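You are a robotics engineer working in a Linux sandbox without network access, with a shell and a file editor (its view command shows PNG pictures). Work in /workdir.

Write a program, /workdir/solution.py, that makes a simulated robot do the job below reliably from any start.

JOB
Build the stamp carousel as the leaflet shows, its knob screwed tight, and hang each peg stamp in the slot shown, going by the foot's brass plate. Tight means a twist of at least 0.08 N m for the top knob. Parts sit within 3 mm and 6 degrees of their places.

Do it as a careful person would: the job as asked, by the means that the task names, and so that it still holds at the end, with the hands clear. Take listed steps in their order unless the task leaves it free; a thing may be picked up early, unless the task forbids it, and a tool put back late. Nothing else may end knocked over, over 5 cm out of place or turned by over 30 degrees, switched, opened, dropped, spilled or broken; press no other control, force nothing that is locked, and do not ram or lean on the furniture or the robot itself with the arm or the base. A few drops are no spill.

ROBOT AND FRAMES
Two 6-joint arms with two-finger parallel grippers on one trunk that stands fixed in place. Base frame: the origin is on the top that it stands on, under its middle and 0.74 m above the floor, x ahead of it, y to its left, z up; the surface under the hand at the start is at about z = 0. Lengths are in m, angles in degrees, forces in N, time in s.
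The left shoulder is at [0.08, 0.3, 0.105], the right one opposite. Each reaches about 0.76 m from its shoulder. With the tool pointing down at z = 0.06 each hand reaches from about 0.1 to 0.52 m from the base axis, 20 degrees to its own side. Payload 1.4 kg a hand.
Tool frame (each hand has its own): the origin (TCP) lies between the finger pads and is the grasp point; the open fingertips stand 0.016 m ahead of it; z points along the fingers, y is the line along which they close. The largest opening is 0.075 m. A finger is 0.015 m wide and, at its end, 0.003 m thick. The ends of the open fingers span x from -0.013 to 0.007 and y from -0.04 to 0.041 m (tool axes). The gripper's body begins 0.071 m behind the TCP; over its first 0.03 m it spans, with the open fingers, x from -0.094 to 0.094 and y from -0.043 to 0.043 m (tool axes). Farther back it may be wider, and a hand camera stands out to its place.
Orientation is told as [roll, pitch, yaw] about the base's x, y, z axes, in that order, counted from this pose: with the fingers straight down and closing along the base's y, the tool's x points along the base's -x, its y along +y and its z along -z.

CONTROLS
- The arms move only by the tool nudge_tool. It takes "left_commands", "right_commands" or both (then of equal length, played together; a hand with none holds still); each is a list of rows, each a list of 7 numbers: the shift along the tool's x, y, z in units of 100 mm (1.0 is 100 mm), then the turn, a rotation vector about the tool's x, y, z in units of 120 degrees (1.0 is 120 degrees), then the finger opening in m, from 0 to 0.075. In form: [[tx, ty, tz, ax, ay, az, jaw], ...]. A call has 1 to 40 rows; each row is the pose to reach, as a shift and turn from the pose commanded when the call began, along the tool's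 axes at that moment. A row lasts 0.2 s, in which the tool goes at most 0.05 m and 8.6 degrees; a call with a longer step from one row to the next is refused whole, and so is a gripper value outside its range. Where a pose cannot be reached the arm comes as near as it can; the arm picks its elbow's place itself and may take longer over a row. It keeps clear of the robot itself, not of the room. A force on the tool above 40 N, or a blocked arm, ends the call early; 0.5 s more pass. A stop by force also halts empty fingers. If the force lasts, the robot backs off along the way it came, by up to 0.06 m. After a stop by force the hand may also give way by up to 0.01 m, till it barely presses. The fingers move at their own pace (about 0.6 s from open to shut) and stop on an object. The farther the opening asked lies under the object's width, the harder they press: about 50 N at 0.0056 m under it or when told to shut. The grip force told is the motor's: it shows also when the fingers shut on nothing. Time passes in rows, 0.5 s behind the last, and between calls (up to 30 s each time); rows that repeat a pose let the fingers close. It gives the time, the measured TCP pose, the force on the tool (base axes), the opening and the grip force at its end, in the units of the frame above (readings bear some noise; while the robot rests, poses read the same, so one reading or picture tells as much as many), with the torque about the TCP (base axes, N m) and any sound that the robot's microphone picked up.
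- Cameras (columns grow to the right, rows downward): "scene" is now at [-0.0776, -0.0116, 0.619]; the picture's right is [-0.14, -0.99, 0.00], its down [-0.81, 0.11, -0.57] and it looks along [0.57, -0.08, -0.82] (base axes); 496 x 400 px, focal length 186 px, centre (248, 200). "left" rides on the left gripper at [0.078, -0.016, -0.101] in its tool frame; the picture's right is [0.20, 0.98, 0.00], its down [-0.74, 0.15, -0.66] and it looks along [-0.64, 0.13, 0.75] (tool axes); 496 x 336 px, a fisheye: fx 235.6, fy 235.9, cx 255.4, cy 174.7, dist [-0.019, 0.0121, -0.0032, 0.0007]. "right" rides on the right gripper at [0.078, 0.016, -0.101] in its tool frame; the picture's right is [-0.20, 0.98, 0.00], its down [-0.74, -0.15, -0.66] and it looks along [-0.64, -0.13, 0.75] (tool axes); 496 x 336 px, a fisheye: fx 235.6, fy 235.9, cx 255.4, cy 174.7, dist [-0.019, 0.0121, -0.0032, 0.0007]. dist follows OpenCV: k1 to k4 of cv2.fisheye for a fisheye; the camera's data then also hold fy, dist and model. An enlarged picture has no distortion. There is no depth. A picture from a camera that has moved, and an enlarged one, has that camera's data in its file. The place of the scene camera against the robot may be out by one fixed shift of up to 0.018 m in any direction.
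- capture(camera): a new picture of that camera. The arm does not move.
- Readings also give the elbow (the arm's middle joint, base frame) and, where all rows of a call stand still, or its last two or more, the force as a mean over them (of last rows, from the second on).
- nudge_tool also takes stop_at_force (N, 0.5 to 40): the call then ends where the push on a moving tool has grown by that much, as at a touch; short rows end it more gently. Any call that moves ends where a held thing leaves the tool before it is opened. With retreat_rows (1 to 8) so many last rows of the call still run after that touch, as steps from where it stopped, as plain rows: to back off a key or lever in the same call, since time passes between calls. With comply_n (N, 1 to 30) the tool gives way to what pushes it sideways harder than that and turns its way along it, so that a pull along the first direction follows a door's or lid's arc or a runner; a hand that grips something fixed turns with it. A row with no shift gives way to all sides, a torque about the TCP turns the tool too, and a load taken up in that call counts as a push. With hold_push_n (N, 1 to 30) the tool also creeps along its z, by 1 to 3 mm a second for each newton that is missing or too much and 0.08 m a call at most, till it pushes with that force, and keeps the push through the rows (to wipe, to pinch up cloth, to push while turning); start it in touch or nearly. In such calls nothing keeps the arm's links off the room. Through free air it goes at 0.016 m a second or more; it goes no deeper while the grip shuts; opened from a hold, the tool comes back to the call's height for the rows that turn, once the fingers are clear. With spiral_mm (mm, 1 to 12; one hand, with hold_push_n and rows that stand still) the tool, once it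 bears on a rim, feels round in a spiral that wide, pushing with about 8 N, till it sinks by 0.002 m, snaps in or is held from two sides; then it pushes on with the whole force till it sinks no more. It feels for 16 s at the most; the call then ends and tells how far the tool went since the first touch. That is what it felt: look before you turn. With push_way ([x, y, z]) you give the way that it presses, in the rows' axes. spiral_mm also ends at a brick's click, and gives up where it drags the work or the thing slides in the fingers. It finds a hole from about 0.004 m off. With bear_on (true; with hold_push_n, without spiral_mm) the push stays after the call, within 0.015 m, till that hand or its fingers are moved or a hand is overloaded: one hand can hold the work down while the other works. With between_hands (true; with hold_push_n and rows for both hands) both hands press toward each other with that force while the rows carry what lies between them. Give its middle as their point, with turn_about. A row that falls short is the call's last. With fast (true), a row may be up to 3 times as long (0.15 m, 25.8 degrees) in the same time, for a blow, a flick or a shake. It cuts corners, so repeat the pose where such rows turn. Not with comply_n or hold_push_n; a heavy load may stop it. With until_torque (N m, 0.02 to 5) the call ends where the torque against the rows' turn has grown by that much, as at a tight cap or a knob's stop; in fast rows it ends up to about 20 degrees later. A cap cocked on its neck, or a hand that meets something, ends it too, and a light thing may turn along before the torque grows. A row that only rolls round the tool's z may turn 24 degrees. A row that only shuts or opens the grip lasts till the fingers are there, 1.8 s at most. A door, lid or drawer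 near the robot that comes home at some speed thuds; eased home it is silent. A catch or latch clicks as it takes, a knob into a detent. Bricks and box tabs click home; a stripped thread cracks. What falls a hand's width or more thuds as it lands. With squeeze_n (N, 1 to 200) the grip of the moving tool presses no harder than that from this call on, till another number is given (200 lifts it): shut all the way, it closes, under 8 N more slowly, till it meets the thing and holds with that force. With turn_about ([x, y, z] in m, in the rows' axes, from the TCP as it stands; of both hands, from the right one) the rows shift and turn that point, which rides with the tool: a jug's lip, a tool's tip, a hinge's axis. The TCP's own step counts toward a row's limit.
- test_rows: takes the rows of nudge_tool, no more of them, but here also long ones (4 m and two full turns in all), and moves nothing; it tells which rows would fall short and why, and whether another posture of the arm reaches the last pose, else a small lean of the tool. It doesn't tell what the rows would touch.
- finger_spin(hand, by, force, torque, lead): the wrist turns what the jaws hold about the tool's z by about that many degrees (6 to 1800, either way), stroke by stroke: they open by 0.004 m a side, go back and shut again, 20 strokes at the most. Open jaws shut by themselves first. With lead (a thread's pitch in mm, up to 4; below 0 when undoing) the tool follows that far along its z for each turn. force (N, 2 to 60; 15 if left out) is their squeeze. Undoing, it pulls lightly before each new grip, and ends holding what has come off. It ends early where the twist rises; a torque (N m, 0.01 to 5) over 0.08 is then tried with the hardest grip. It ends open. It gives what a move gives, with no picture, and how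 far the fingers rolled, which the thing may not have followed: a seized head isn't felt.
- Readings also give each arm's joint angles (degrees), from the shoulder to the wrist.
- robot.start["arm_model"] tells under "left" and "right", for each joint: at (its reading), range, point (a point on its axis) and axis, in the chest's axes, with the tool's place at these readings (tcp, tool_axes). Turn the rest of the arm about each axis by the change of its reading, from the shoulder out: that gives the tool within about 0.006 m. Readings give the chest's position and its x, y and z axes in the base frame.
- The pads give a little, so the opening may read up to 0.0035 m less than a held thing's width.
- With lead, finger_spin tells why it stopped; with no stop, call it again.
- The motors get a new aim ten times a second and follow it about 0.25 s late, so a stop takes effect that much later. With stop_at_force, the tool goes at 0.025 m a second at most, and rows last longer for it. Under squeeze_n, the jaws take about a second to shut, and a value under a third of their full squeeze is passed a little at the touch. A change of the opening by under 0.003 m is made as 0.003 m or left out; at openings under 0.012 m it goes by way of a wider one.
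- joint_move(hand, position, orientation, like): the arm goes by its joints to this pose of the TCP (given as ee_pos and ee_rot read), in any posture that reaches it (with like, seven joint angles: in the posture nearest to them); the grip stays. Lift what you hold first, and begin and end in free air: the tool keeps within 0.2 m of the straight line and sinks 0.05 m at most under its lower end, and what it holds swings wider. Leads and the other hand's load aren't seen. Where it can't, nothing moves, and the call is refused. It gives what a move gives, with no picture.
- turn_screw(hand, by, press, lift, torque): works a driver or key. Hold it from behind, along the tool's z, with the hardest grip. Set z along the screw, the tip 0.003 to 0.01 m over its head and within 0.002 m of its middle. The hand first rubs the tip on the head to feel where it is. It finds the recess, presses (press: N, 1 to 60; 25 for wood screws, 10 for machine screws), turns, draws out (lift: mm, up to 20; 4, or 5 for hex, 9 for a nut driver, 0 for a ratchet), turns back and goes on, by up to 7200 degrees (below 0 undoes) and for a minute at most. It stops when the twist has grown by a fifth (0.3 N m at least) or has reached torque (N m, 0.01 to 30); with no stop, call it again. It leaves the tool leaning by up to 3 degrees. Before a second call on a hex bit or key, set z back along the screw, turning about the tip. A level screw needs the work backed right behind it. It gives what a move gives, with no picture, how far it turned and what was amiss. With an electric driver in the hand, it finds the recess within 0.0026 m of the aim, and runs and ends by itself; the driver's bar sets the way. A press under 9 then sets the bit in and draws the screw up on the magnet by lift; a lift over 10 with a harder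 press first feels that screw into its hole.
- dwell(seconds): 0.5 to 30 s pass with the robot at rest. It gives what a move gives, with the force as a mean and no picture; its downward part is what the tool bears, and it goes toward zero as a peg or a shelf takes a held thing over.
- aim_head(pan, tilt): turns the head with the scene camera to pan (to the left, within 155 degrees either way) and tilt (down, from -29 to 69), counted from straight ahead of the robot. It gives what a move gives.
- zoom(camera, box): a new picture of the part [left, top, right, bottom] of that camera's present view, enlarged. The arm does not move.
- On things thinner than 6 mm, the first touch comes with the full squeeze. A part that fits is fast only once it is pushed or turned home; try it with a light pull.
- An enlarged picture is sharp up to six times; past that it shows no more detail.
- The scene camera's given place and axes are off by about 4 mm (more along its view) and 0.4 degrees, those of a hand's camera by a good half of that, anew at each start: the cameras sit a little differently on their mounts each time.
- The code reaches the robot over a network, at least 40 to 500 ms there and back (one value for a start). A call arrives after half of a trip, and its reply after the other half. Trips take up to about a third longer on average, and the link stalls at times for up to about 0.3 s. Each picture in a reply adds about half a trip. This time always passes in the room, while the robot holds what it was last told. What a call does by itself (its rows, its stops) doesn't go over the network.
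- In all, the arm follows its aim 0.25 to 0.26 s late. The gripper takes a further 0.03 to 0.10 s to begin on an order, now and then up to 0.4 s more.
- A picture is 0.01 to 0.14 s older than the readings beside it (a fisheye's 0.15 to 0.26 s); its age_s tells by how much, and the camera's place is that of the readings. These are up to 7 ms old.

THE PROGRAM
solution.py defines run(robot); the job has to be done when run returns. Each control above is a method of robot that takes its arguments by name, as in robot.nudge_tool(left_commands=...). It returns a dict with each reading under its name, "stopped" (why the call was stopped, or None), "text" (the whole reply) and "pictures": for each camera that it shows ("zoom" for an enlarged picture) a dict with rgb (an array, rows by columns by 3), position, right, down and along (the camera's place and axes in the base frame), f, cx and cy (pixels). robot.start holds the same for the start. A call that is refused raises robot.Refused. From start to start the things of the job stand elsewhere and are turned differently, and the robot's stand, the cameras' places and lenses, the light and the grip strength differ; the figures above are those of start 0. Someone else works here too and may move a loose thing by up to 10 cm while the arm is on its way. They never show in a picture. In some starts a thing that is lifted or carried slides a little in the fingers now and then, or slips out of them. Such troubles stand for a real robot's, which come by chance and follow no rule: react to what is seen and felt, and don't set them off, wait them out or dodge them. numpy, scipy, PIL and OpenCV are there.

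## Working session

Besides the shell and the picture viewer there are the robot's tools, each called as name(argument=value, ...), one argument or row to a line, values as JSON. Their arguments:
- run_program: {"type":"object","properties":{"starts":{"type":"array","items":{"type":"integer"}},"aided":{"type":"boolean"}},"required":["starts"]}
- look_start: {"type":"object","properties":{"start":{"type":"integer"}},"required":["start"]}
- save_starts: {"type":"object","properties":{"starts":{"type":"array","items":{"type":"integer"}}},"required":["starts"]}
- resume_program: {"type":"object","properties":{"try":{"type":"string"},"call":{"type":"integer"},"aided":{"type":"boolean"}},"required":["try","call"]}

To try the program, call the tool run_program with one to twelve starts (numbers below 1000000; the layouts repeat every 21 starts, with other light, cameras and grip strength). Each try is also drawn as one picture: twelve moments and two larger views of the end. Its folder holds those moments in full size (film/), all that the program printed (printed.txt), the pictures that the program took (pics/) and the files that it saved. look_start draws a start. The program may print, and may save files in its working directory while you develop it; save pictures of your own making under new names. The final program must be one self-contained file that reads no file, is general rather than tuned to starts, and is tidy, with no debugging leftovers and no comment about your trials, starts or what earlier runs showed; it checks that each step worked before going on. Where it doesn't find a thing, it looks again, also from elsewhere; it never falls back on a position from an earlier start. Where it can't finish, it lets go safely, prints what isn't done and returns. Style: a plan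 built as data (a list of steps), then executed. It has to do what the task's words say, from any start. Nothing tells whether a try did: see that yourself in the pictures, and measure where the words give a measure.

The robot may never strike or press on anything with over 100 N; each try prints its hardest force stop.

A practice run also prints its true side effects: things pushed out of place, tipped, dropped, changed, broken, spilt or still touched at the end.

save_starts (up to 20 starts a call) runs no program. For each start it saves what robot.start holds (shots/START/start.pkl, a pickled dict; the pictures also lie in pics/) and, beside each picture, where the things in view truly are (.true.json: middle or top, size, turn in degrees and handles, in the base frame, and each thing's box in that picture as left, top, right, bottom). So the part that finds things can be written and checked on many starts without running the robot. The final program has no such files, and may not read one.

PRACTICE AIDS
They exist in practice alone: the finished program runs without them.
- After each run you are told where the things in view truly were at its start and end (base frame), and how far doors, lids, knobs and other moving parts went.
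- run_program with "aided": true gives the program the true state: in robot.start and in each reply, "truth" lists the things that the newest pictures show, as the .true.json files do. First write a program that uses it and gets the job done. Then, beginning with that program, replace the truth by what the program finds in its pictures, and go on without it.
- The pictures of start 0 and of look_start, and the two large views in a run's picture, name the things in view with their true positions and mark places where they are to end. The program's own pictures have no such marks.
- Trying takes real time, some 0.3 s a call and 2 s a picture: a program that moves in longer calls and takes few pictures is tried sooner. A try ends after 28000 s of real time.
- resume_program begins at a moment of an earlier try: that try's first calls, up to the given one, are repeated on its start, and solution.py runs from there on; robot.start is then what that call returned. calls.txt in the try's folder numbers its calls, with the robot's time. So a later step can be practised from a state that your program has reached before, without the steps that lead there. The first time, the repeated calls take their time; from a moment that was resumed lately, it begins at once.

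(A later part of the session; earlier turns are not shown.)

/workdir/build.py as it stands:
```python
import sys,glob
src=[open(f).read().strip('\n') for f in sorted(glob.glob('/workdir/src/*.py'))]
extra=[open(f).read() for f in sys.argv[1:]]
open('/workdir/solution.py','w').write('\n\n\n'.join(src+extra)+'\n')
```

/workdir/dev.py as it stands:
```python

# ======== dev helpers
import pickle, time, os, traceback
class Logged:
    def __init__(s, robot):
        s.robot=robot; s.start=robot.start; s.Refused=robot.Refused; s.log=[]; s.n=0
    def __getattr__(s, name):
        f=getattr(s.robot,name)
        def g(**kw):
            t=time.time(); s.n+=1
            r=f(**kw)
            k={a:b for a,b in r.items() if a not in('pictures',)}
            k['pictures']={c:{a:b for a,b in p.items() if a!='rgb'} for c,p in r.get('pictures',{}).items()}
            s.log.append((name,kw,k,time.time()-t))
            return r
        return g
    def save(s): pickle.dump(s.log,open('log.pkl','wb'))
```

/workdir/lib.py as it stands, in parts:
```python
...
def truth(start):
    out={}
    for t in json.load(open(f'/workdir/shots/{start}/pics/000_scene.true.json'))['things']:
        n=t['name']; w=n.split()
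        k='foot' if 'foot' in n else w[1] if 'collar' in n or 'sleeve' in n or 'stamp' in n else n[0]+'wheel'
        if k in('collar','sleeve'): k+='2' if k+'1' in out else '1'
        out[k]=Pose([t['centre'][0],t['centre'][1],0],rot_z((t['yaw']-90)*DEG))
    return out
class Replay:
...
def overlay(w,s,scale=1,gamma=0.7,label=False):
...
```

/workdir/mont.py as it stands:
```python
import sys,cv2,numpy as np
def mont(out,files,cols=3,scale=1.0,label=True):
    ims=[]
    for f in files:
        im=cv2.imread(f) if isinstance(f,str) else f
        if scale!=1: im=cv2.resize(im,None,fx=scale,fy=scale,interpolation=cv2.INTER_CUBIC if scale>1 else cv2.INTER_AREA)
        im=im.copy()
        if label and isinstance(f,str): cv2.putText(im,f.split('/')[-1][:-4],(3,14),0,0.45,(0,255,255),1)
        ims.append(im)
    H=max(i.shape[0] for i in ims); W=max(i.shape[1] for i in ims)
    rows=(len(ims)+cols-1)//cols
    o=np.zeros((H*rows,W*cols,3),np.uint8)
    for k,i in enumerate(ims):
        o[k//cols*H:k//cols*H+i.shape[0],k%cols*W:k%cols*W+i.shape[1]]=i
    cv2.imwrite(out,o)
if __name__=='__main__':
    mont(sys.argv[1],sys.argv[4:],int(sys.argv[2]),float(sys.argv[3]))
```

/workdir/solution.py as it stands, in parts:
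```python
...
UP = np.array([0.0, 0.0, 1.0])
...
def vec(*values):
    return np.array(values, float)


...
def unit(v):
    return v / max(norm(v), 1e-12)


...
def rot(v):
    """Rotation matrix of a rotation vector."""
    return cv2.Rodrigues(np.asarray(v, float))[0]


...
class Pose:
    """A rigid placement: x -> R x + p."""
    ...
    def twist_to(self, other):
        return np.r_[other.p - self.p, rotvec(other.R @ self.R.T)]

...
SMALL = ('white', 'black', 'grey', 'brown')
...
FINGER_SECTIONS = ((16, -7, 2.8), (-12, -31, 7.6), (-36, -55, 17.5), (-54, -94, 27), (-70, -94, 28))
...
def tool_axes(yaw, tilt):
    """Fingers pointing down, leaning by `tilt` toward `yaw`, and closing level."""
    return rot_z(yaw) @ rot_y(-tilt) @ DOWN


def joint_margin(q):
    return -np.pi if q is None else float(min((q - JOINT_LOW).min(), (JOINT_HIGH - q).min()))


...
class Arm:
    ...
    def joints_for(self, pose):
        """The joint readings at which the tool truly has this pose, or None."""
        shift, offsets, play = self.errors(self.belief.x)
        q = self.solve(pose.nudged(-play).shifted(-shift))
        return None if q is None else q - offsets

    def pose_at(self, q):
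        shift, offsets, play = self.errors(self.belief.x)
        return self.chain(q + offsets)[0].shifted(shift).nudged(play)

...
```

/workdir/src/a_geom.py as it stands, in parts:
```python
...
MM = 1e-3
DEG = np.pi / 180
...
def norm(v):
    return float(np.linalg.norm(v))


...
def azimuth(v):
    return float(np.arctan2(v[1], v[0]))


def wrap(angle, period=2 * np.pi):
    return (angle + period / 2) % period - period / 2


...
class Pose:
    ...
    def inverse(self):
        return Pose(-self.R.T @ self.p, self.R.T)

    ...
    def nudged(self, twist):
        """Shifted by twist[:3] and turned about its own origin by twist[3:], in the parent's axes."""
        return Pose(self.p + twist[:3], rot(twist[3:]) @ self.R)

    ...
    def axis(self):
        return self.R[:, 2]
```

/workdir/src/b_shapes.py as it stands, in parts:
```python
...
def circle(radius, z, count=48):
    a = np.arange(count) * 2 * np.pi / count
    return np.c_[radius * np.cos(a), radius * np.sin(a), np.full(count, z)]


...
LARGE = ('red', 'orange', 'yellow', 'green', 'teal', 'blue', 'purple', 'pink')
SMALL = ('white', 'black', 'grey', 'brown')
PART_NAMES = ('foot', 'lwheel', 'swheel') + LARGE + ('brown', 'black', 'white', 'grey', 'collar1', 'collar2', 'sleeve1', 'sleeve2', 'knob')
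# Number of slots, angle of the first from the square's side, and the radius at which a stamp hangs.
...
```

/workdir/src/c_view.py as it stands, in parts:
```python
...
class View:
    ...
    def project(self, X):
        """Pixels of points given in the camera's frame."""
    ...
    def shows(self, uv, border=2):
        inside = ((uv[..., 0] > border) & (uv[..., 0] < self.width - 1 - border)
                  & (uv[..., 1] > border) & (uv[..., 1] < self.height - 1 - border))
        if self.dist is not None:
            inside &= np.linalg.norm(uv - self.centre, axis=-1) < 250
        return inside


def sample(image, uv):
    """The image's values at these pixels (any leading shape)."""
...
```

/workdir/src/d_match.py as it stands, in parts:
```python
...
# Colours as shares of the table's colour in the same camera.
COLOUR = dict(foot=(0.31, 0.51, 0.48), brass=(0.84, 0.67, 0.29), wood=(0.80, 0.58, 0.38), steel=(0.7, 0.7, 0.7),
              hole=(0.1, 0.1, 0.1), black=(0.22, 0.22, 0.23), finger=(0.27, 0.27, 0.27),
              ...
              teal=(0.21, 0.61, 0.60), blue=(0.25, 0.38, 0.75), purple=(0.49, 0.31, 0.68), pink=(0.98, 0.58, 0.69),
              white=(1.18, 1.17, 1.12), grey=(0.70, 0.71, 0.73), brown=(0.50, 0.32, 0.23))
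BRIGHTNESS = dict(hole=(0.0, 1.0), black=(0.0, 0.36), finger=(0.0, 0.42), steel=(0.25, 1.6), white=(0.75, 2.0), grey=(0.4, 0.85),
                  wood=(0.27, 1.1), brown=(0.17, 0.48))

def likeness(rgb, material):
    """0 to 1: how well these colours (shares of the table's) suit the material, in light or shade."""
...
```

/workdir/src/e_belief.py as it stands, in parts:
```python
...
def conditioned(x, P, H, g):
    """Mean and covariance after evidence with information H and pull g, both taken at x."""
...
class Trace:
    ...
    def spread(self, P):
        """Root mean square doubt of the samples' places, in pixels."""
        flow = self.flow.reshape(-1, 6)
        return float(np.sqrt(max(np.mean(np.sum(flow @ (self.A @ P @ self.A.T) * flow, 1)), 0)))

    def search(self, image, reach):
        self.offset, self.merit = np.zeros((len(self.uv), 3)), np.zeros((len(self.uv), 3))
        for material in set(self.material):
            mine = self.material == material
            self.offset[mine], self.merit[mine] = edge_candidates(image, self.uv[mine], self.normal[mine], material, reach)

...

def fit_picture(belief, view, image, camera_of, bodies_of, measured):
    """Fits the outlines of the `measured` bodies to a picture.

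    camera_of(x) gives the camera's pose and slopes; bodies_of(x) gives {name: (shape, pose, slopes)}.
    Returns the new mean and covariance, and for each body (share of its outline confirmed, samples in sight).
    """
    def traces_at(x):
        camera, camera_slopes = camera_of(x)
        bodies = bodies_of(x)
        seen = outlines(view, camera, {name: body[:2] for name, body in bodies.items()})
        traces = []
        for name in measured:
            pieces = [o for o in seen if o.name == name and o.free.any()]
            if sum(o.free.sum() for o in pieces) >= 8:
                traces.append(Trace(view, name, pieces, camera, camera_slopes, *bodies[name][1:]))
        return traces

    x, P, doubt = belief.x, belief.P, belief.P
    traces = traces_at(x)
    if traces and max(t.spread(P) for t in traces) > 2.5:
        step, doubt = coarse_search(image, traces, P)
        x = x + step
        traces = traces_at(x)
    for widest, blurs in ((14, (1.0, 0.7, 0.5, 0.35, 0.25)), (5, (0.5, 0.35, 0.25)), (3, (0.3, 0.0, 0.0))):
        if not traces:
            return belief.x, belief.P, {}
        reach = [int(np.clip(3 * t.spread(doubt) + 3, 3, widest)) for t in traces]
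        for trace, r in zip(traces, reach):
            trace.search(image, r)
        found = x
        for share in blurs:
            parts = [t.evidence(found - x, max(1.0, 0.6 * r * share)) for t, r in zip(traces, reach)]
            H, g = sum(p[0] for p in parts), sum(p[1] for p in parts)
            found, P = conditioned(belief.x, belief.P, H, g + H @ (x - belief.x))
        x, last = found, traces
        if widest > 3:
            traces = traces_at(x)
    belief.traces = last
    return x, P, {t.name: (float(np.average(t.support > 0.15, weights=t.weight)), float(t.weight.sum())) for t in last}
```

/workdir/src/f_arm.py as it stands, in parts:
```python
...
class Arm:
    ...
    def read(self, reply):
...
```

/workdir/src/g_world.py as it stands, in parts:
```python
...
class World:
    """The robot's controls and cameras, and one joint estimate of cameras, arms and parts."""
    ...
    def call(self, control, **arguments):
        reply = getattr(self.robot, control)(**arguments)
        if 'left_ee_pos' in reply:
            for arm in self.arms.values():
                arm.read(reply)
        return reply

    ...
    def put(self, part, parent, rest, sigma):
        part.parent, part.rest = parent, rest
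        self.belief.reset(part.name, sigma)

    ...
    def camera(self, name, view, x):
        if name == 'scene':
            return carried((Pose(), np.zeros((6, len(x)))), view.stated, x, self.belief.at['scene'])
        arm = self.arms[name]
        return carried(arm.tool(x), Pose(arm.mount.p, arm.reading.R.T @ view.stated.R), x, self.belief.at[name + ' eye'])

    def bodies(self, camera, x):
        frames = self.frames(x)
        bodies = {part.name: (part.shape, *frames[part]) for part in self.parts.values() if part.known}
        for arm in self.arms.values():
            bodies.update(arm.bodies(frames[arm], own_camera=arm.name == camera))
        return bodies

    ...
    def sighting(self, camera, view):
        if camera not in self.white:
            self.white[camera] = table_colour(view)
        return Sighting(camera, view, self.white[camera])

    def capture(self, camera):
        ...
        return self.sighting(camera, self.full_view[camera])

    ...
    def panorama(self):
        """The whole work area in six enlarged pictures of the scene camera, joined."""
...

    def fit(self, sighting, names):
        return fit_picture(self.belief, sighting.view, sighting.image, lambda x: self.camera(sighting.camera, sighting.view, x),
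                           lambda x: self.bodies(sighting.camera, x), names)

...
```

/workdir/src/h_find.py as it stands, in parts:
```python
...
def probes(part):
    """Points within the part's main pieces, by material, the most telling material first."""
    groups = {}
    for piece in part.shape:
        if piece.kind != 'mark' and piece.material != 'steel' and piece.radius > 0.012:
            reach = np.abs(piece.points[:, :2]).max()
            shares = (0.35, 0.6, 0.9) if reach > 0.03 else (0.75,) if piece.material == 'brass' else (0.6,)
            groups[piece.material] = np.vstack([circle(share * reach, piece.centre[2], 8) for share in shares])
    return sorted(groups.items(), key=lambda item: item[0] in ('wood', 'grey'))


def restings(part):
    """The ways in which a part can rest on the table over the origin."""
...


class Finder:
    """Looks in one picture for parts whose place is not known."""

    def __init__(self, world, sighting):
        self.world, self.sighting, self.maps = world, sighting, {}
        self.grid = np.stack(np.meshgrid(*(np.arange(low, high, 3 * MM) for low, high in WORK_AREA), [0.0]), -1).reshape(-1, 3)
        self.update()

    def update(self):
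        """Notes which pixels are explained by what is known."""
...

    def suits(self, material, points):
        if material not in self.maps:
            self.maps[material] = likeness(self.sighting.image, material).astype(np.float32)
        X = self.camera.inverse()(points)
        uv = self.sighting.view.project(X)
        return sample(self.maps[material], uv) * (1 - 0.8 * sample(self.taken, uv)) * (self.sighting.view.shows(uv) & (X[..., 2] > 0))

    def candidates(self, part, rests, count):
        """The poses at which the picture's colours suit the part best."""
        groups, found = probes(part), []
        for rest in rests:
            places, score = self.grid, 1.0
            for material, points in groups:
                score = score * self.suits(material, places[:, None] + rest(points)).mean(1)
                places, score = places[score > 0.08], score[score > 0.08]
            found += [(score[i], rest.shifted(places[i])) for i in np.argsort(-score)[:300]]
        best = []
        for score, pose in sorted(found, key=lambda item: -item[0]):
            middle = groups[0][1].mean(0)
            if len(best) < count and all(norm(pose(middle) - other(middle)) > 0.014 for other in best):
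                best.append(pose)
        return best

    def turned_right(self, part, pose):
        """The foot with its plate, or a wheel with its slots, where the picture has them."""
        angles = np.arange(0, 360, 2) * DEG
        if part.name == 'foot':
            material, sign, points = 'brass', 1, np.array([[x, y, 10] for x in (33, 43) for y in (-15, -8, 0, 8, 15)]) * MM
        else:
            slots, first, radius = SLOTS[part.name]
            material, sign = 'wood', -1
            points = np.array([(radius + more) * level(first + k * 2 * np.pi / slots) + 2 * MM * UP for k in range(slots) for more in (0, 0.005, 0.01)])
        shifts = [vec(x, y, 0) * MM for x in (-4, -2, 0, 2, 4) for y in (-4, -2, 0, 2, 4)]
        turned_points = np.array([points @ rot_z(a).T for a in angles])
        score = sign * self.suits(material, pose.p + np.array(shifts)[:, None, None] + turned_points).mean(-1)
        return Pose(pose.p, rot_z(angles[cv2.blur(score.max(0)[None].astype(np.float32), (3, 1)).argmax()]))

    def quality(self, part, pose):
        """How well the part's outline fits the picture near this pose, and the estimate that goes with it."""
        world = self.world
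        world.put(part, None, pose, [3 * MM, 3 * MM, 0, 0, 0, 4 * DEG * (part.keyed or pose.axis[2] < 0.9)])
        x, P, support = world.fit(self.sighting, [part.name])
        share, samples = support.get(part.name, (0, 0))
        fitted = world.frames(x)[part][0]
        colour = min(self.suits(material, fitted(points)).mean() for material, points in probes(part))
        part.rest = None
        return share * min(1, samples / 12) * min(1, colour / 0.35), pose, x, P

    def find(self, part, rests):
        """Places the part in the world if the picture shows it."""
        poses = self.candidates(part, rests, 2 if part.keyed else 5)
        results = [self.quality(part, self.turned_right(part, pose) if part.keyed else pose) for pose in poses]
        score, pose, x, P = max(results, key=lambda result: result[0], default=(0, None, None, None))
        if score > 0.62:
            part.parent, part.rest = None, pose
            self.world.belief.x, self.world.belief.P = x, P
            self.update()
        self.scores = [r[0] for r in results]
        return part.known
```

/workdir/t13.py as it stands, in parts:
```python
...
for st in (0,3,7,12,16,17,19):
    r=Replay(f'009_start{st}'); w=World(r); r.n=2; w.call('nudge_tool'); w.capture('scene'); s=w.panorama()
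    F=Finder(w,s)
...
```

View /workdir/pics/a.png

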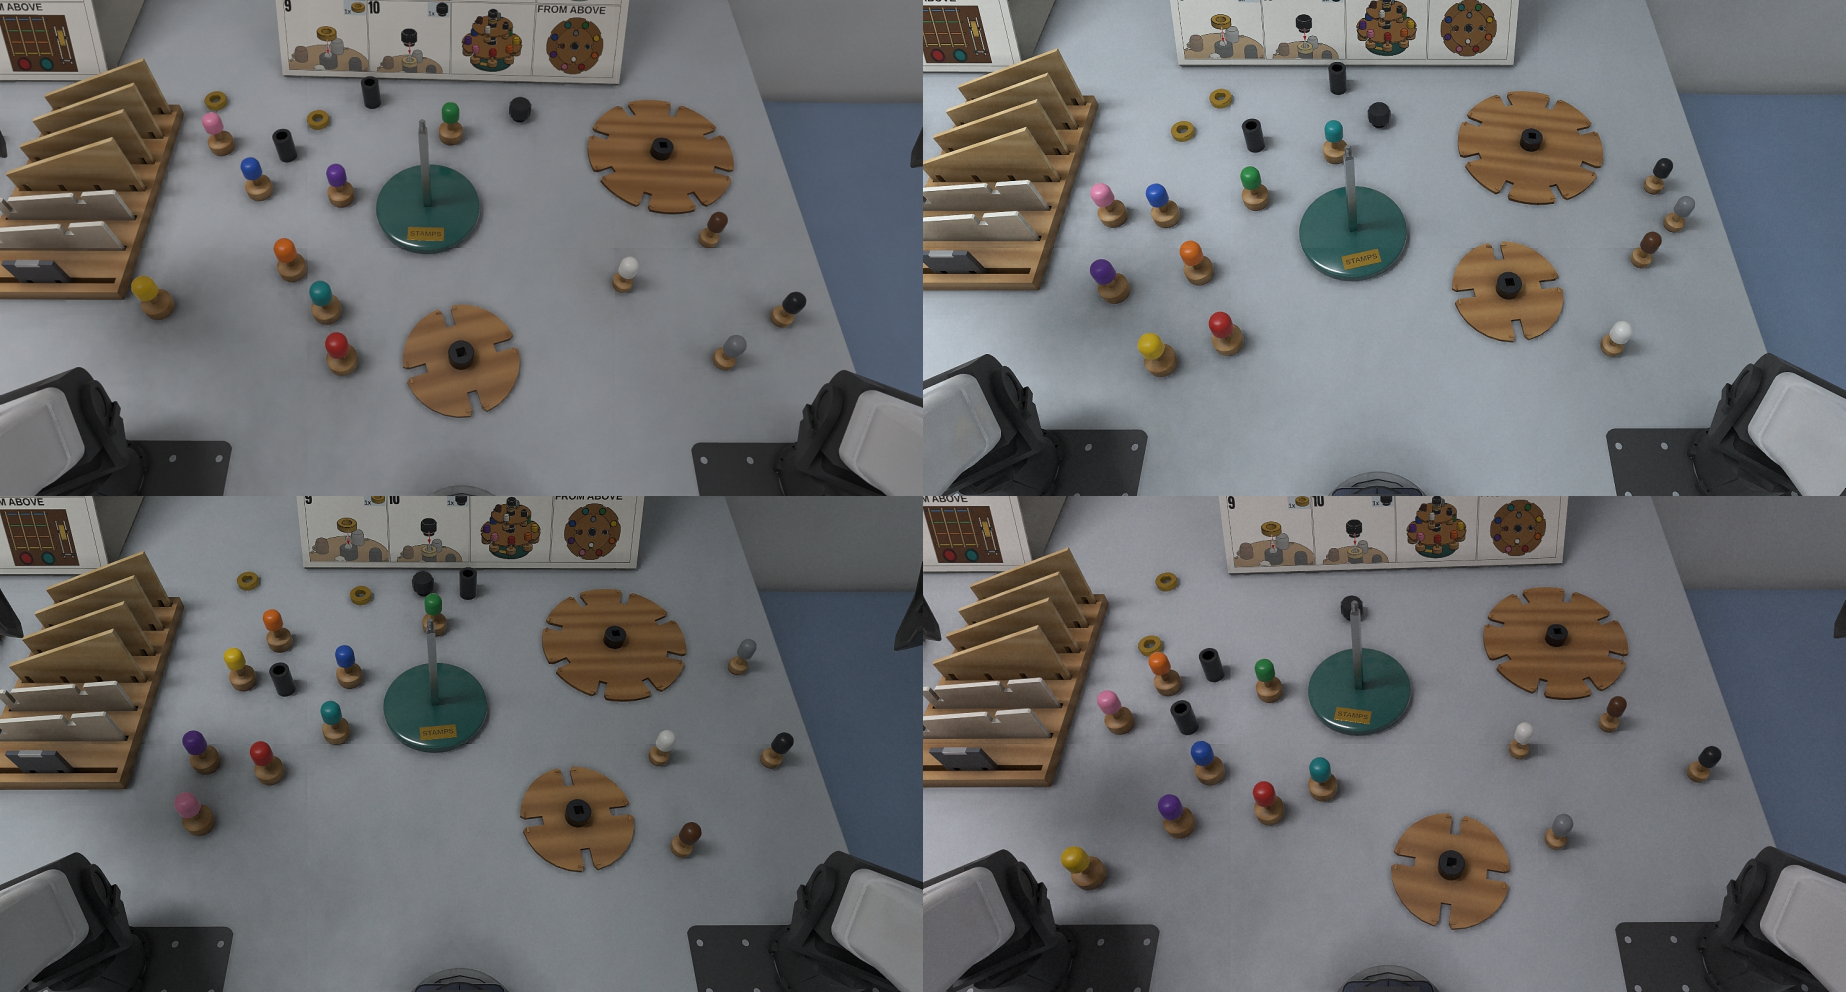

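```bash
cd /workdir && python3 - <<'EOF'
p='src/e_belief.py'; s=open(p).read()
s=s.replace('''def fit_picture(belief, view, image, camera_of, bodies_of, measured):
    """Fits the outlines of the `measured` bodies to a picture.
''','''def fit_picture(x0, P0, view, image, camera_of, bodies_of, measured, aligned=False):
    """Fits the outlines of the `measured` bodies to a picture; `aligned` ones need no wide search.
''').replace('''    x, P, doubt = belief.x, belief.P, belief.P
    traces = traces_at(x)
    if traces and max(t.spread(P) for t in traces) > 2.5:
''','''    x, P, doubt = x0, P0, P0
    traces = traces_at(x)
    if not aligned and any(t.spread(P) > 2.5 for t in traces):
''').replace('''(3, (0.3, 0.0, 0.0))):
        if not traces:
            return belief.x, belief.P, {}''','''(3, (0.3, 0.0, 0.0)))[aligned:]:
        if not traces:
            return x0, P0, {}''').replace("conditioned(belief.x, belief.P, H, g + H @ (x - belief.x))","conditioned(x0, P0, H, g + H @ (x - x0))").replace("    belief.traces = last\n","")
open(p,'w').write(s)
p='src/g_world.py'; s=open(p).read()
i=s.index('    def fit(self')
s=s[:i]+'''    def fit(self, sighting, names, P=None, aligned=False):
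        return fit_picture(self.belief.x, self.belief.P if P is None else P, sighting.view, sighting.image,
                           lambda x: self.camera(sighting.camera, sighting.view, x), lambda x: self.bodies(sighting.camera, x),
                           names, aligned)

    def measure(self, sighting, names=None, aligned=False):
        """Learns from a picture. Returns {name: True or False} for the bodies that it confirms or refutes."""
        names = [p.name for p in self.parts.values() if p.known] if names is None else names
        x, P, support = self.fit(sighting, names, aligned=aligned)
        verdict = {name: share > 0.5 for name, (share, samples) in support.items() if samples > 10 or share > 0.7}
        if any(share <= 0.5 for share, _ in support.values()):
            x, P, _ = self.fit(sighting, [name for name, (share, _) in support.items() if share > 0.5], aligned=aligned)
        self.belief.x, self.belief.P = x, P
        self.support = support
        return verdict
'''
open(p,'w').write(s)
p='src/h_find.py'; s=open(p).read()
s=s.replace('''            found += [''','''            material, points = groups[0]
            middle = rest(points).mean(0)
            around = circle(np.abs(points[:, :2]).max() * (1.1 if part.keyed else 1.7) + 0.008, 0, 12)
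            score = score * (1 - self.suits(material, places[:, None] + middle + around).mean(1))
            found += [''').replace("> 0.014 for","> 0.02 for")
i=s.index('    def quality')
s=s[:i]+'''    def tried(self, part, pose):
        """How well the part suits the picture near this pose, and the pose at which it suits best."""
        world, at = self.world, self.world.belief.at[part.name]
        world.put(part, None, pose, table_doubt(part, pose, 3 * MM, 4 * DEG))
        alone = np.zeros_like(world.belief.P)
        alone[at, at] = world.belief.P[at, at]
        x, _, support = world.fit(self.sighting, [part.name], alone)
        share, samples = support.get(part.name, (0, 0))
        pose, part.rest = pose.nudged(x[at]), None
        colour = min(self.suits(material, pose(points)).mean() for material, points in probes(part))
        return share * min(1, samples / 12) * min(1, colour / 0.35), pose

    def find(self, parts):
        """Places those of these parts in the world that the picture shows."""
        self.scores = {}
        for part in parts:
            poses = self.candidates(part, restings(part), 2 if part.keyed else 4)
            results = [self.tried(part, self.turned_right(part, pose) if part.keyed else pose) for pose in poses]
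            score, pose = max(results, key=lambda result: result[0], default=(0, None))
            self.scores[part.name] = [r[0] for r in results if norm(r[1].p - pose.p) > 0.003] + [score]
            if score > 0.62:
                self.world.put(part, None, pose, table_doubt(part, pose, 0.1, 20 * DEG))
                self.update()
        found = [part for part in parts if part.known]
        if found:
            verdict = self.world.measure(self.sighting, [part.name for part in found], aligned=True)
            for part in found:
                if not verdict.get(part.name):
                    part.rest = None
'''
s=s.replace('''class Finder:''','''def table_doubt(part, pose, shift, turn):
    return [shift, shift, 0, 0, 0, turn if part.keyed or pose.axis[2] < 0.9 else 0]


class Finder:''')
open(p,'w').write(s)
p='src/d_match.py'; s=open(p).read()
s=s.replace("foot=(0.31, 0.51, 0.48)","foot=(0.33, 0.54, 0.49)").replace("brass=(0.84, 0.67, 0.29)","brass=(0.82, 0.64, 0.27)").replace("white=(1.18, 1.17, 1.12), grey=(0.70, 0.71, 0.73), brown=(0.50, 0.32, 0.23)","white=(1.13, 1.10, 1.05), grey=(0.6, 0.6, 0.61), brown=(0.44, 0.29, 0.20)").replace("grey=(0.4, 0.85)","grey=(0.36, 0.75)").replace("brown=(0.17, 0.48)","brown=(0.15, 0.42)")
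open(p,'w').write(s)
EOF
cat > t12.py <<'EOF'
exec(open('lib.py').read())
for st in sys.argv[1:]:
    r=Replay(f'009_start{st}'); w=World(r); r.n=2; w.call('nudge_tool'); w.capture('scene'); s=w.panorama()
    t=time.time(); F=Finder(w,s); out=[]
    F.find(list(w.parts.values()))
    for k,sc in F.scores.items():
        sc=sorted(sc)[::-1]+[0,0]
        if sc[0]<0.8 or sc[1]>0.45 and k not in('collar1','sleeve1'): out.append('%s %.2f/%.2f'%(k,sc[0],sc[1]))
    T=truth(st); E={k:min(((w.pose(w.parts[k]).p-T[j].p)[:2]*1e3 for j in T if j[:5]==k[:5]),key=norm) for k in T if w.parts[k].known}
    m=np.median(list(E.values()),0)
    print(st,'%.1fs'%(time.time()-t),out,'missing',[p.name for p in w.parts.values() if not p.known],'off',m,'max',max((round(norm(e-m),1),k) for k,e in E.items()),
      'yaw',[round(wrap(azimuth(w.pose(w.parts[k]).R[:,0])-azimuth(T[k].R[:,0]),per*DEG)/DEG,1) for k,per in(('foot',360),('lwheel',45),('swheel',90))],w.belief.x[:6]*U,np.sqrt(np.diag(w.belief.P))[:6]*U)
    cv2.imwrite(f'pics/f{st}.png',overlay(w,s,label=True))
EOF
python3 t12.py 0 3 7 12 16 17 19
```

```text
Traceback (most recent call last):
  File "/workdir/t12.py", line 12, in <module>
    'yaw',[round(wrap(azimuth(w.pose(w.parts[k]).R[:,0])-azimuth(T[k].R[:,0]),per*DEG)/DEG,1) for k,per in(('foot',360),('lwheel',45),('swheel',90))],w.belief.x[:6]*U,np.sqrt(np.diag(w.belief.P))[:6]*U)
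                              ~~~~~~^^^^^^^^^^^^
  File "/workdir/src/g_world.py", line 72, in pose
    return self.frames(self.belief.x)[thing][0]
           ~~~~~~~~~~~~~~~~~~~~~~~~~~^^^^^^^
KeyError: <__main__.Part object at 0x7faa4cb402f0>
```

```bash
cd /workdir && sed -i "s/^    T=truth(st); E=/    print(w.support, w.belief.x[:6]*U) if not all(p.known for p in w.parts.values()) else 0\n    T=truth(st); E=/" t12.py && python3 t12.py 0 2>&1 | head -3
```

```text
{'red': (0.9377712811247046, 43.69678534213371), 'orange': (0.9359859346235164, 42.810820567646566), 'yellow': (0.939846076008841, 45.24409080408452), 'green': (0.9659950216009693, 41.33627559867877), 'teal': (0.9518628245451526, 42.35341279871004), 'blue': (0.952636591438522, 42.35185347355792), 'purple': (0.9246479401093899, 44.59776184232638), 'pink': (0.9661726379144616, 41.44774500051371), 'brown': (1.0, 37.10681988466267), 'black': (1.0, 38.66062573135465), 'grey': (0.9817514092793658, 38.45223919952048), 'collar1': (1.0, 28.64621974596562), 'collar2': (1.0, 26.30054362932943), 'sleeve1': (0.9798850268192361, 33.18396398453936), 'sleeve2': (0.958962034094583, 33.602983635284914), 'knob': (0.943020614788313, 23.677958345607816)} [  2.23  -0.52 -21.12   0.67   0.16  -0.03]
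Traceback (most recent call last):
  File "/workdir/t12.py", line 13, in <module>
```

```bash
cd /workdir && python3 - <<'EOF'
p='src/h_find.py'; s=open(p).read()
i=s.index('                self.update()\n        found')
s=s[:i]+'''                self.world.measure(self.sighting, [part.name], aligned=True)
                self.world.put(part, None, self.world.pose(part), table_doubt(part, pose, 0.1, 20 * DEG)) if 0 else 0
                self.update()
'''
s=s.replace("                self.world.put(part, None, self.world.pose(part), table_doubt(part, pose, 0.1, 20 * DEG)) if 0 else 0\n","")
open(p,'w').write(s)
p='src/b_shapes.py'; s=open(p).read()
s=s.replace("PART_NAMES = ('foot', 'lwheel', 'swheel') + LARGE + (","PART_NAMES = ('foot', 'lwheel', 'swheel') + LARGE + (")
open(p,'w').write(s)
p='src/h_find.py'; s=open(p).read()
s=s.replace("        for part in parts:\n            poses","        for part in sorted(parts, key=lambda part: part.name not in LARGE):\n            poses")
open(p,'w').write(s)
EOF
sed -i '/print(w.support/d' t12.py; sed -i "s/for k,per in(('foot',360),('lwheel',45),('swheel',90))\]/for k,per in(('foot',360),('lwheel',45),('swheel',90)) if w.parts[k].known]/" t12.py; python3 t12.py 0 3 7 12 16 17 19
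```

```text
0 7.3s [] missing [] off [3.36 1.06] max (3.2, 'lwheel') yaw [0.9, 0.2, 0.2] [ -0.2   -0.07 -19.35   0.66  -0.02  -0.03] [9.13 9.14 0.65 0.07 0.08 0.39]
3 7.5s ['foot 0.78/0.29'] missing [] off [-6.5  -2.49] max (1.6, 'foot') yaw [-0.3, 0.2, -0.0] [ -0.35   0.13 -17.35  -0.27  -0.33   0.03] [9.13 9.14 0.65 0.07 0.08 0.39]
7 7.4s ['foot 0.78/0.11'] missing [] off [0.16 4.36] max (2.2, 'purple') yaw [0.7, 0.5, 0.6] [ -0.11   0.25 -23.09  -0.4   -0.18  -0.01] [9.13 9.14 0.68 0.08 0.08 0.39]
12 7.4s ['foot 0.79/0.10'] missing [] off [3.44 2.52] max (1.5, 'yellow') yaw [0.5, -0.4, -0.4] [ -0.36  -0.11 -10.87   0.1   -0.44   0.02] [9.13 9.14 0.67 0.08 0.08 0.39]
16 7.4s ['foot 0.69/0.16', 'sleeve2 0.38/0.33', 'knob 0.83/0.60'] missing ['sleeve2'] off [3.76 4.64] max (2.2, 'lwheel') yaw [0.3, 0.4, 0.6] [ -0.61  -0.09 -17.18   0.15  -0.45   0.05] [9.17 9.18 0.71 0.08 0.08 0.39]
17 7.6s [] missing [] off [ 0.92 -3.22] max (2.9, 'white') yaw [-0.7, -0.7, -0.3] [ -0.28  -0.14 -13.33   0.36  -0.05  -0.02] [9.13 9.14 0.67 0.07 0.08 0.39]
19 7.3s ['foot 0.79/0.22', 'white 0.86/0.51', 'knob 0.40/0.40'] missing ['knob'] off [ 6.24 -0.36] max (2.3, 'lwheel') yaw [0.0, 0.3, -0.1] [ -0.42  -0.03 -19.75   0.02  -0.43  -0.02] [9.17 9.18 0.63 0.07 0.08 0.39]
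```

```bash
cd /workdir && python3 - <<'EOF'
import cv2
from mont import mont
a=cv2.imread('pics/f16.png')[90:420,560:920]; b=cv2.imread('pics/f19.png')[90:420,540:900]
mont('pics/a.png',[a,b],2,2.2)
EOF
```

```text
(no output)
```

View /workdir/pics/a.png

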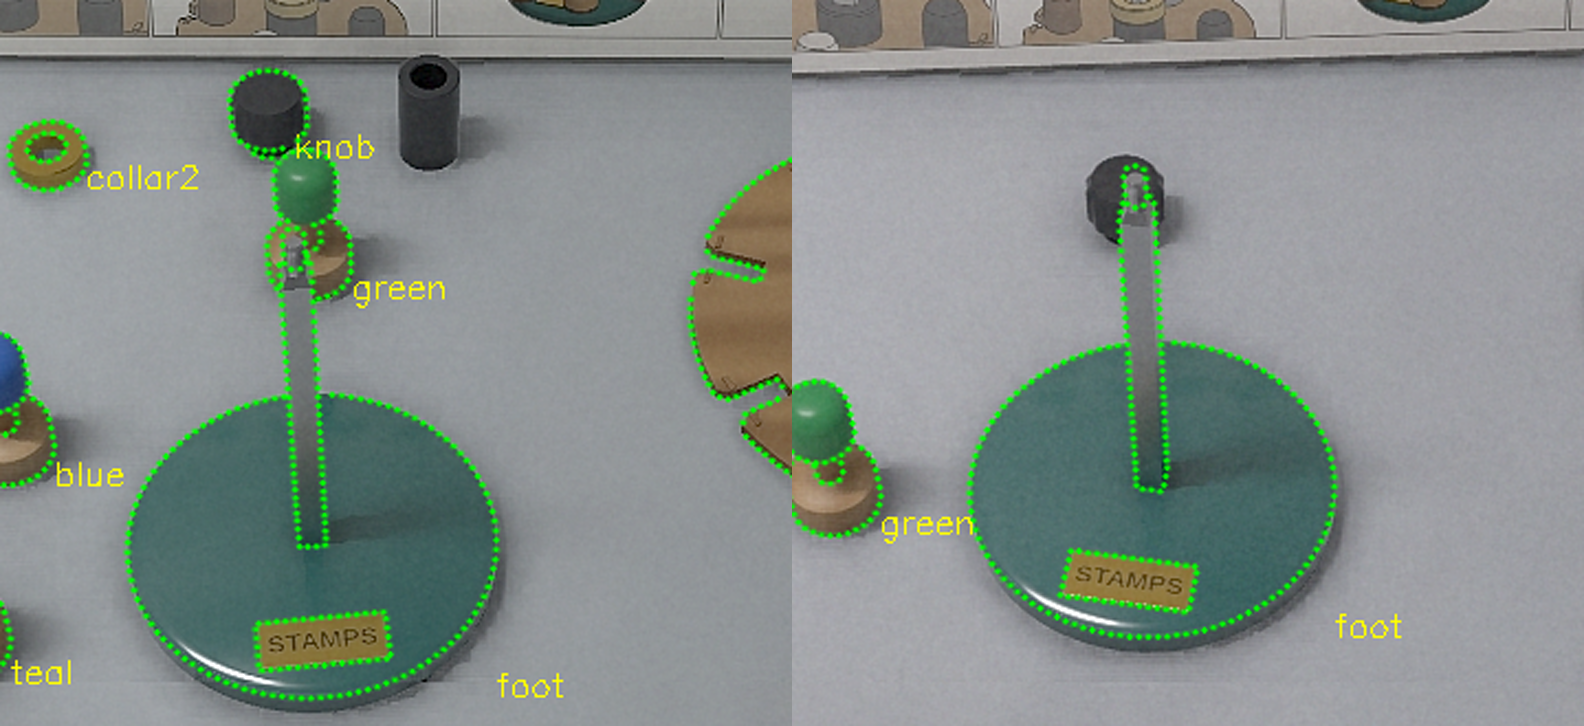

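```bash
cd /workdir && python3 - <<'EOF'
p='src/h_find.py'; s=open(p).read()
i=s.index('    def suits'); j=s.index('    def candidates')
s=s[:i]+'''    def suits(self, material, points):
        """How well the colours at each set of points suit the material, leaving out those that are hidden."""
        if material not in self.maps:
            self.maps[material] = likeness(self.sighting.image, material).astype(np.float32)
        X = self.camera.inverse()(points)
        uv = self.sighting.view.project(X)
        clear = (sample(self.taken, uv) == 0) & self.sighting.view.shows(uv) & (X[..., 2] > 0)
        return (sample(self.maps[material], uv) * clear).sum(-1) / np.maximum(clear.sum(-1), 0.5 * clear.shape[-1])

'''+s[j:]
s=s.replace("rest(points)).mean(1)","rest(points))").replace("around).mean(1))","around))").replace("turned_points).mean(-1)","turned_points)").replace("pose(points)).mean() for","pose(points)) for")
open(p,'w').write(s)
EOF
cat > t13.py <<'EOF'
exec(open('lib.py').read())
r=Replay(f'009_start16'); w=World(r); r.n=2; w.call('nudge_tool'); w.capture('scene'); s=w.panorama()
F=Finder(w,s); F.find([p for p in w.parts.values() if p.name not in('sleeve2','knob')])
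p=w.parts['sleeve2']
for c in F.candidates(p,restings(p),8):
    sc,q=F.tried(p,c); print(c.p*1e3,'%.2f'%sc,q.p*1e3)
EOF
python3 t13.py
```

```text
[151. 355.   0.] 0.33 [144.4  348.39   0.  ]
[523.  -2.   0.] 0.33 [521.1  -4.7   0. ]
[487.  -8.   0.] 0.38 [488.23  -4.53   0.  ]
[ 154. -347.    0.] 0.15 [ 152.59 -346.38    0.  ]
[250. 409.   0.] 0.30 [246.91 409.83   0.  ]
[517.  52.   0.] 0.41 [506.12  52.42   0.  ]
[487.  40.   0.] 0.21 [480.12  42.12   0.  ]
[  88. -203.    0.] 0.17 [  89.34 -205.74    0.  ]
```

```bash
cd /workdir && python3 - <<'EOF'
p='src/h_find.py'; s=open(p).read()
s=s.replace('''            shares = (0.35, 0.6, 0.9) if reach > 0.03 else (0.75,) if piece.material == 'brass' else (0.6,)
            groups[piece.material] = np.vstack([circle(share * reach, piece.centre[2], 8) for share in shares])
''','''            rings = ((0.35, 0), (0.6, 0), (0.92, 0)) if reach > 0.03 else ((0.8, -0.7), (0.8, 0.7))
            groups[piece.material] = np.vstack([circle(out * reach, piece.centre[2] + up * piece.half_height, 10) for out, up in rings])
''')
s=s.replace("around = circle(np.abs(points[:, :2]).max() * (1.1 if part.keyed else 1.7) + 0.008, 0, 12)","around = circle(np.linalg.norm(rest(points) - middle, axis=1).max() + 0.02, 0, 12)")
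s=s.replace("2 if part.keyed else 4","2 if part.keyed else 5")
open(p,'w').write(s)
EOF
python3 t12.py 0 3 7 12 16 17 19
```

```text
0 8.6s [] missing [] off [3.36 1.05] max (3.2, 'lwheel') yaw [0.9, 0.2, 0.3] [ -0.2   -0.06 -19.32   0.66  -0.02  -0.03] [9.13 9.14 0.65 0.07 0.08 0.39]
3 8.3s ['foot 0.78/0.00', 'white 0.32/0.20'] missing ['white'] off [-6.2  -2.63] max (1.6, 'foot') yaw [-0.3, 0.2, -0.0] [ -0.38   0.14 -17.49  -0.28  -0.35   0.03] [9.17 9.18 0.66 0.07 0.08 0.39]
7 8.0s ['foot 0.78/0.29', 'white 0.29/0.28'] missing ['white'] off [0.28 4.23] max (2.4, 'lwheel') yaw [0.7, 0.5, 0.6] [ -0.14   0.26 -23.45  -0.41  -0.22  -0.  ] [9.17 9.18 0.69 0.08 0.08 0.39]
12 8.2s ['foot 0.79/0.17', 'white 0.34/0.19'] missing ['white'] off [3.43 2.33] max (1.4, 'yellow') yaw [0.5, -0.4, -0.4] [ -0.36  -0.1  -10.99   0.09  -0.44   0.01] [9.17 9.18 0.68 0.08 0.08 0.39]
16 8.3s ['foot 0.69/0.00', 'white 0.28/0.23'] missing ['white'] off [3.9  4.67] max (2.2, 'lwheel') yaw [0.3, 0.4, 0.6] [ -0.63  -0.08 -17.47   0.15  -0.47   0.05] [9.17 9.18 0.72 0.08 0.08 0.39]
17 8.4s ['white 0.31/0.20'] missing ['white'] off [ 1.15 -3.27] max (2.2, 'swheel') yaw [-0.8, -0.7, -0.3] [ -0.29  -0.15 -13.35   0.36  -0.06  -0.03] [9.17 9.18 0.67 0.08 0.08 0.39]
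19 8.3s ['foot 0.79/0.29'] missing [] off [ 6.18 -0.4 ] max (2.2, 'lwheel') yaw [0.0, 0.3, -0.1] [ -0.41  -0.02 -19.86   0.02  -0.43  -0.03] [9.13 9.14 0.64 0.07 0.08 0.39]
```

```bash
cd /workdir && python3 - <<'EOF'
p='src/h_find.py'; s=open(p).read()
s=s.replace("key=lambda item: item[0] in ('wood', 'grey'))","key=lambda item: (item[0] in ('white', 'grey'), item[0] == ('black' if part.keyed else 'wood')))")
open(p,'w').write(s)
EOF
python3 t12.py 0 3 7 12 16 17 19 | cut -c1-130
```

```text
0 8.8s ['white 0.94/0.60'] missing [] off [3.36 1.05] max (3.2, 'lwheel') yaw [0.9, 0.2, 0.3] [ -0.2   -0.06 -19.32   0.66  -0.02 
3 8.9s ['foot 0.78/0.00'] missing [] off [-6.44 -2.56] max (1.6, 'foot') yaw [-0.3, 0.2, -0.0] [ -0.35   0.14 -17.3   -0.28  -0.33
7 8.6s ['foot 0.78/0.29'] missing [] off [0.16 4.33] max (2.2, 'purple') yaw [0.7, 0.5, 0.6] [ -0.11   0.25 -23.14  -0.4   -0.19  
12 8.5s ['foot 0.79/0.17'] missing [] off [3.39 2.55] max (1.5, 'yellow') yaw [0.5, -0.4, -0.4] [ -0.35  -0.12 -10.87   0.1   -0.4
16 8.7s ['foot 0.69/0.00'] missing [] off [3.82 4.66] max (2.1, 'pink') yaw [0.3, 0.4, 0.6] [ -0.6   -0.08 -17.24   0.15  -0.45   
17 9.1s [] missing [] off [ 0.99 -3.2 ] max (2.9, 'white') yaw [-0.7, -0.7, -0.3] [ -0.29  -0.15 -13.31   0.36  -0.06  -0.02] [9.1
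19 9.2s ['foot 0.79/0.29', 'white 0.86/0.51'] missing [] off [ 6.18 -0.4 ] max (2.2, 'lwheel') yaw [0.0, 0.3, -0.1] [ -0.41  -0.02
```

```bash
cd /workdir && cat > src/i_space.py <<'EOF'
# ---------------------------------------------------------------- room to move

def finger_points():
    z, back, thick = np.array(FINGER_SECTIONS[::-1], float).T
    points = []
    for depth in (16, 12, 8, 3, -3, -10, -18, -27, -36, -45, -54, -62):
        rear = np.interp(depth, z, back)
        for x in np.linspace(rear, 7, int(np.clip((7 - rear) / 5, 3, 9))):
            points += [[x, 0, depth, 0], [x, np.interp(depth, z, thick), depth, 0]]
    return np.array(points) * MM


def palm_balls(side):
    balls = [[x, y, -68, 6] for x in np.linspace(-88, 1, 10) for y in np.linspace(-37, 37, 8)]
    balls += [[x, y, -82, 13] for x in np.linspace(-81, -6, 5) for y in (-30, 0, 30)]
    balls += [[-44, 0, z, 32] for z in (-110, -140, -170)] + [[-84, 0, -102, 19]]
    balls += [[-16 + 88 * t, -16 * side * t, -123 + 7 * t, 8] for t in np.linspace(0, 1, 9)] + [[88, -18 * side, -112, 20]]
    return np.array(balls) * MM


def cylinders_of(part):
    """Upright cylinders around the part's pieces: height of the middle, radius, half height."""
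    rows = []
    for piece in part.shape:
        if piece.kind != 'mark':
            top = piece.points[:, 2].max()
            bottom = piece.points[:, 2].min() - piece.thickness
            rows.append([(top + bottom) / 2, np.hypot(*piece.points[:, :2].T).max(), (top - bottom) / 2])
    return np.array(rows)


def skin_points(part):
    """Points on the part's surface, as balls of no size."""
    rings = [circle(radius, middle + up * half, int(12 + radius / 0.002)) for middle, radius, half in cylinders_of(part) for up in (-1, 0, 1)]
    return np.pad(np.vstack(rings), ((0, 0), (0, 1)))


FINGER_POINTS = finger_points()
PALM_BALLS = {side: palm_balls(side) for side in (1, -1)}
# The robot's mast and the columns of its arms: middle, axis, radius, half height.
ROBOT_COLUMNS = [[0, 0, 0.35, 0, 0, 1, 0.065, 0.35], [0.06, 0.3, 0.07, 0, 0, 1, 0.048, 0.075], [0.06, -0.3, 0.07, 0, 0, 1, 0.048, 0.075]]


def hand_balls(arm, opening, load=None):
    """Balls (x, y, z, radius) in the tool's frame for a hand and its load (part, pose in the hand)."""
    finger = FINGER_POINTS + [0, opening / 2, 0, 0]
    balls = [finger, finger * [1, -1, 1, 1], PALM_BALLS[arm.side]]
    if load:
        skin = skin_points(load[0])
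        skin[:, :3] = load[1](skin[:, :3])
        balls.append(skin)
    return np.vstack(balls)


class Space:
    """The things that a hand has to keep clear of."""

    def __init__(self, world, without=(), moved=None):
        frames, rows = world.frames(world.belief.x), list(ROBOT_COLUMNS)
        for part in world.parts.values():
            if part.known and part not in without and not isinstance(part.parent, Arm):
                pose = frames[part][0]
                rows += [[*pose(middle * UP), *pose.axis, radius, half] for middle, radius, half in cylinders_of(part)]
        self.rows, self.fence = np.array(rows), world.fence

    def gap(self, pose, balls, table=True):
        """The least distance of the balls from any thing, up to 4 cm."""
        points, radii = pose(balls[:, :3]), balls[:, 3]
        rows = self.rows
        size = np.hypot(rows[:, 6], rows[:, 7])[:, None] + 0.04
        rows = rows[np.all((rows[:, :3] + size > (points - radii[:, None]).min(0)) & (rows[:, :3] - size < (points + radii[:, None]).max(0)), 1)]
        gap = min(0.04, (points[:, 2] - radii).min()) if table else 0.04
        if len(rows):
            along = points @ rows[:, 3:6].T - np.sum(rows[:, :3] * rows[:, 3:6], 1)
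            square_distance = np.sum(points ** 2, 1)[:, None] - 2 * points @ rows[:, :3].T + np.sum(rows[:, :3] ** 2, 1)
            side = np.sqrt(np.maximum(square_distance - along ** 2, 0)) - rows[:, 6]
            end = np.abs(along) - rows[:, 7]
            distance = np.minimum(np.maximum(side, end), 0) + np.hypot(np.maximum(side, 0), np.maximum(end, 0))
            gap = min(gap, (distance - radii[:, None]).min())
        return gap

    def outreach(self, pose, balls):
        """How far low parts of the hand stand out of the area where the parts were laid out."""
        points = pose(balls[:, :3])
        beyond = (points[:, :2] @ self.fence[:, :2].T + self.fence[:, 2]).max(1) + balls[:, 3]
        return float((beyond - 0.3 * (points[:, 2] - balls[:, 3])).max())


def fence_around(points):
    """The sides (normal, offset) of the smallest box along the base's axes that holds these places."""
    low, high = np.min(points, 0), np.max(points, 0)
    return np.array([[1, 0, -high[0]], [0, 1, -high[1]], [-1, 0, 0.0], [0, -1, low[1]]])


def line(a, b, step=0.012):
    """Poses from a to b, without a."""
    twist = a.twist_to(b)
    count = int(np.ceil(max(norm(twist[:3]) / step, norm(twist[3:]) / (5 * DEG), 1)))
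    return [a.nudged(twist * (k + 1) / count) for k in range(count)]


def swing(arm, a, b):
    """Tool poses on the way between two sets of joint angles, without the first."""
    count = int(np.ceil(max(np.abs(b - a).max() / (4 * DEG), norm(arm.pose_at(a).p - arm.pose_at(b).p) / 0.012, 1)))
    return [arm.pose_at(a + (b - a) * (k + 1) / count) for k in range(count)]


def raised(arm, pose, height):
    """Joint angles for this pose lifted to a height, with the fingers leaning out as far as that takes."""
    top = Pose([pose.p[0], pose.p[1], max(height, pose.p[2])], pose.R)
    across = np.cross(unit((pose.p - arm.shoulder) * [1, 1, 0]), UP)
    for lean in np.arange(0, 61, 4) * DEG:
        q = arm.joints_for(Pose(top.p, rot(across * lean) @ top.R))
        if joint_margin(q) > (3 * DEG if top.p[2] > pose.p[2] else 0):
            return q
    return None


def route(space, arm, start, goal, balls):
    """The lowest way from one pose to another that keeps well clear of everything, or None."""
    first, last = arm.joints_for(start), arm.joints_for(goal)
    if first is None or joint_margin(last) < 0:
        return None
    ends = [(pose.p, space.gap(pose, balls)) for pose in (start, goal)]
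    best, best_slack = None, -0.008
    for height in np.arange(min(start.p[2], goal.p[2]), max(0.3, start.p[2], goal.p[2]) + 0.01, 0.015):
        corners = [first, raised(arm, start, height), raised(arm, goal, height), last]
        if any(q is None for q in corners):
            continue
        legs = [swing(arm, a, b) for a, b in zip(corners, corners[1:]) if norm(a - b) > 1e-4]
        slack = 0.0
        for pose in (pose for leg in legs for pose in leg):
            wanted = min([0.016] + [gap - 0.001 + 0.1 * norm(pose.p - p) for p, gap in ends])
            gap = space.gap(pose, balls)
            slack = min(slack, gap - wanted if gap > min(wanted, 0.003) else -1)
            if slack < best_slack:
                break
        if slack == 0:
            return legs
        if slack > best_slack:
            best, best_slack = legs, slack
    return best
EOF
cat > src/j_grips.py <<'EOF'
# ---------------------------------------------------------------- choosing how to hold a part

SPINDLE_TOP, FINGER_END = 146 * MM, vec(2, 0, 16) * MM
HOVER = 40 * MM
# For each kind of part: its width where it is held, and how far above its underside the fingers end.
HOLD = dict(collar=(26, 1.0), sleeve=(20.6, 23), lwheel=(23.1, 6), swheel=(23.1, 6), knob=(26.2, 9), lstamp=(19.9, 35.5), sstamp=(17.2, 30))


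def kind_of(part):
    return 'lstamp' if part.name in LARGE else 'sstamp' if part.name in SMALL else part.name.rstrip('12')


class Grip:
    """One arm's way to hold a part, with the fingers leaning by `tilt` from the part's axis."""

    def __init__(self, arm, part, tilt):
        self.arm, self.part, self.tilt = arm, part, tilt
        self.width, lowest = vec(*HOLD[kind_of(part)]) * MM
        self.height = lowest + max(5 * MM * np.sin(tilt), -9 * MM * np.sin(tilt))
        self.wide, self.ajar = self.width + 0.015, self.width + 0.009

    def tool(self, pose, spin):
        """The tool's pose for the part at `pose`, turned by `spin` about the part's axis."""
        return pose @ Pose(self.height * UP, tool_axes(spin, self.tilt)) @ Pose(-FINGER_END)

    def load(self):
        return self.part, self.tool(Pose(), 0).inverse()


def unease(space, arm, checks):
    """The cost of tool poses [(pose, balls)]: nearness to things, to joint limits and to the work area's edge."""
    margin, gap, reach, strain = np.pi, 1.0, 0.0, 0.0
    for pose, _ in checks:
        q = arm.joints_for(pose)
        margin = min(margin, joint_margin(q))
        if margin < 2.5 * DEG:
            return np.inf
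        strain = max(strain, ((q[4] - np.pi / 2) / (50 * DEG)) ** 2 + (q[5] / (100 * DEG)) ** 2)
    for pose, balls in checks:
        gap = min(gap, space.gap(pose, balls, table=False))
        if gap < 1 * MM or (pose(PALM_BALLS[arm.side][:, :3])[:, 2] - PALM_BALLS[arm.side][:, 3]).min() < 8 * MM:
            return np.inf
        reach = max(reach, space.outreach(pose, balls))
    return (max(0, 12 - gap / MM) / 3) ** 2 + (max(0, 12 - margin / DEG) / 4) ** 2 + (max(0, reach / MM - 15) / 8) ** 2 + 0.5 * strain
EOF
```

```text
(no output)
```

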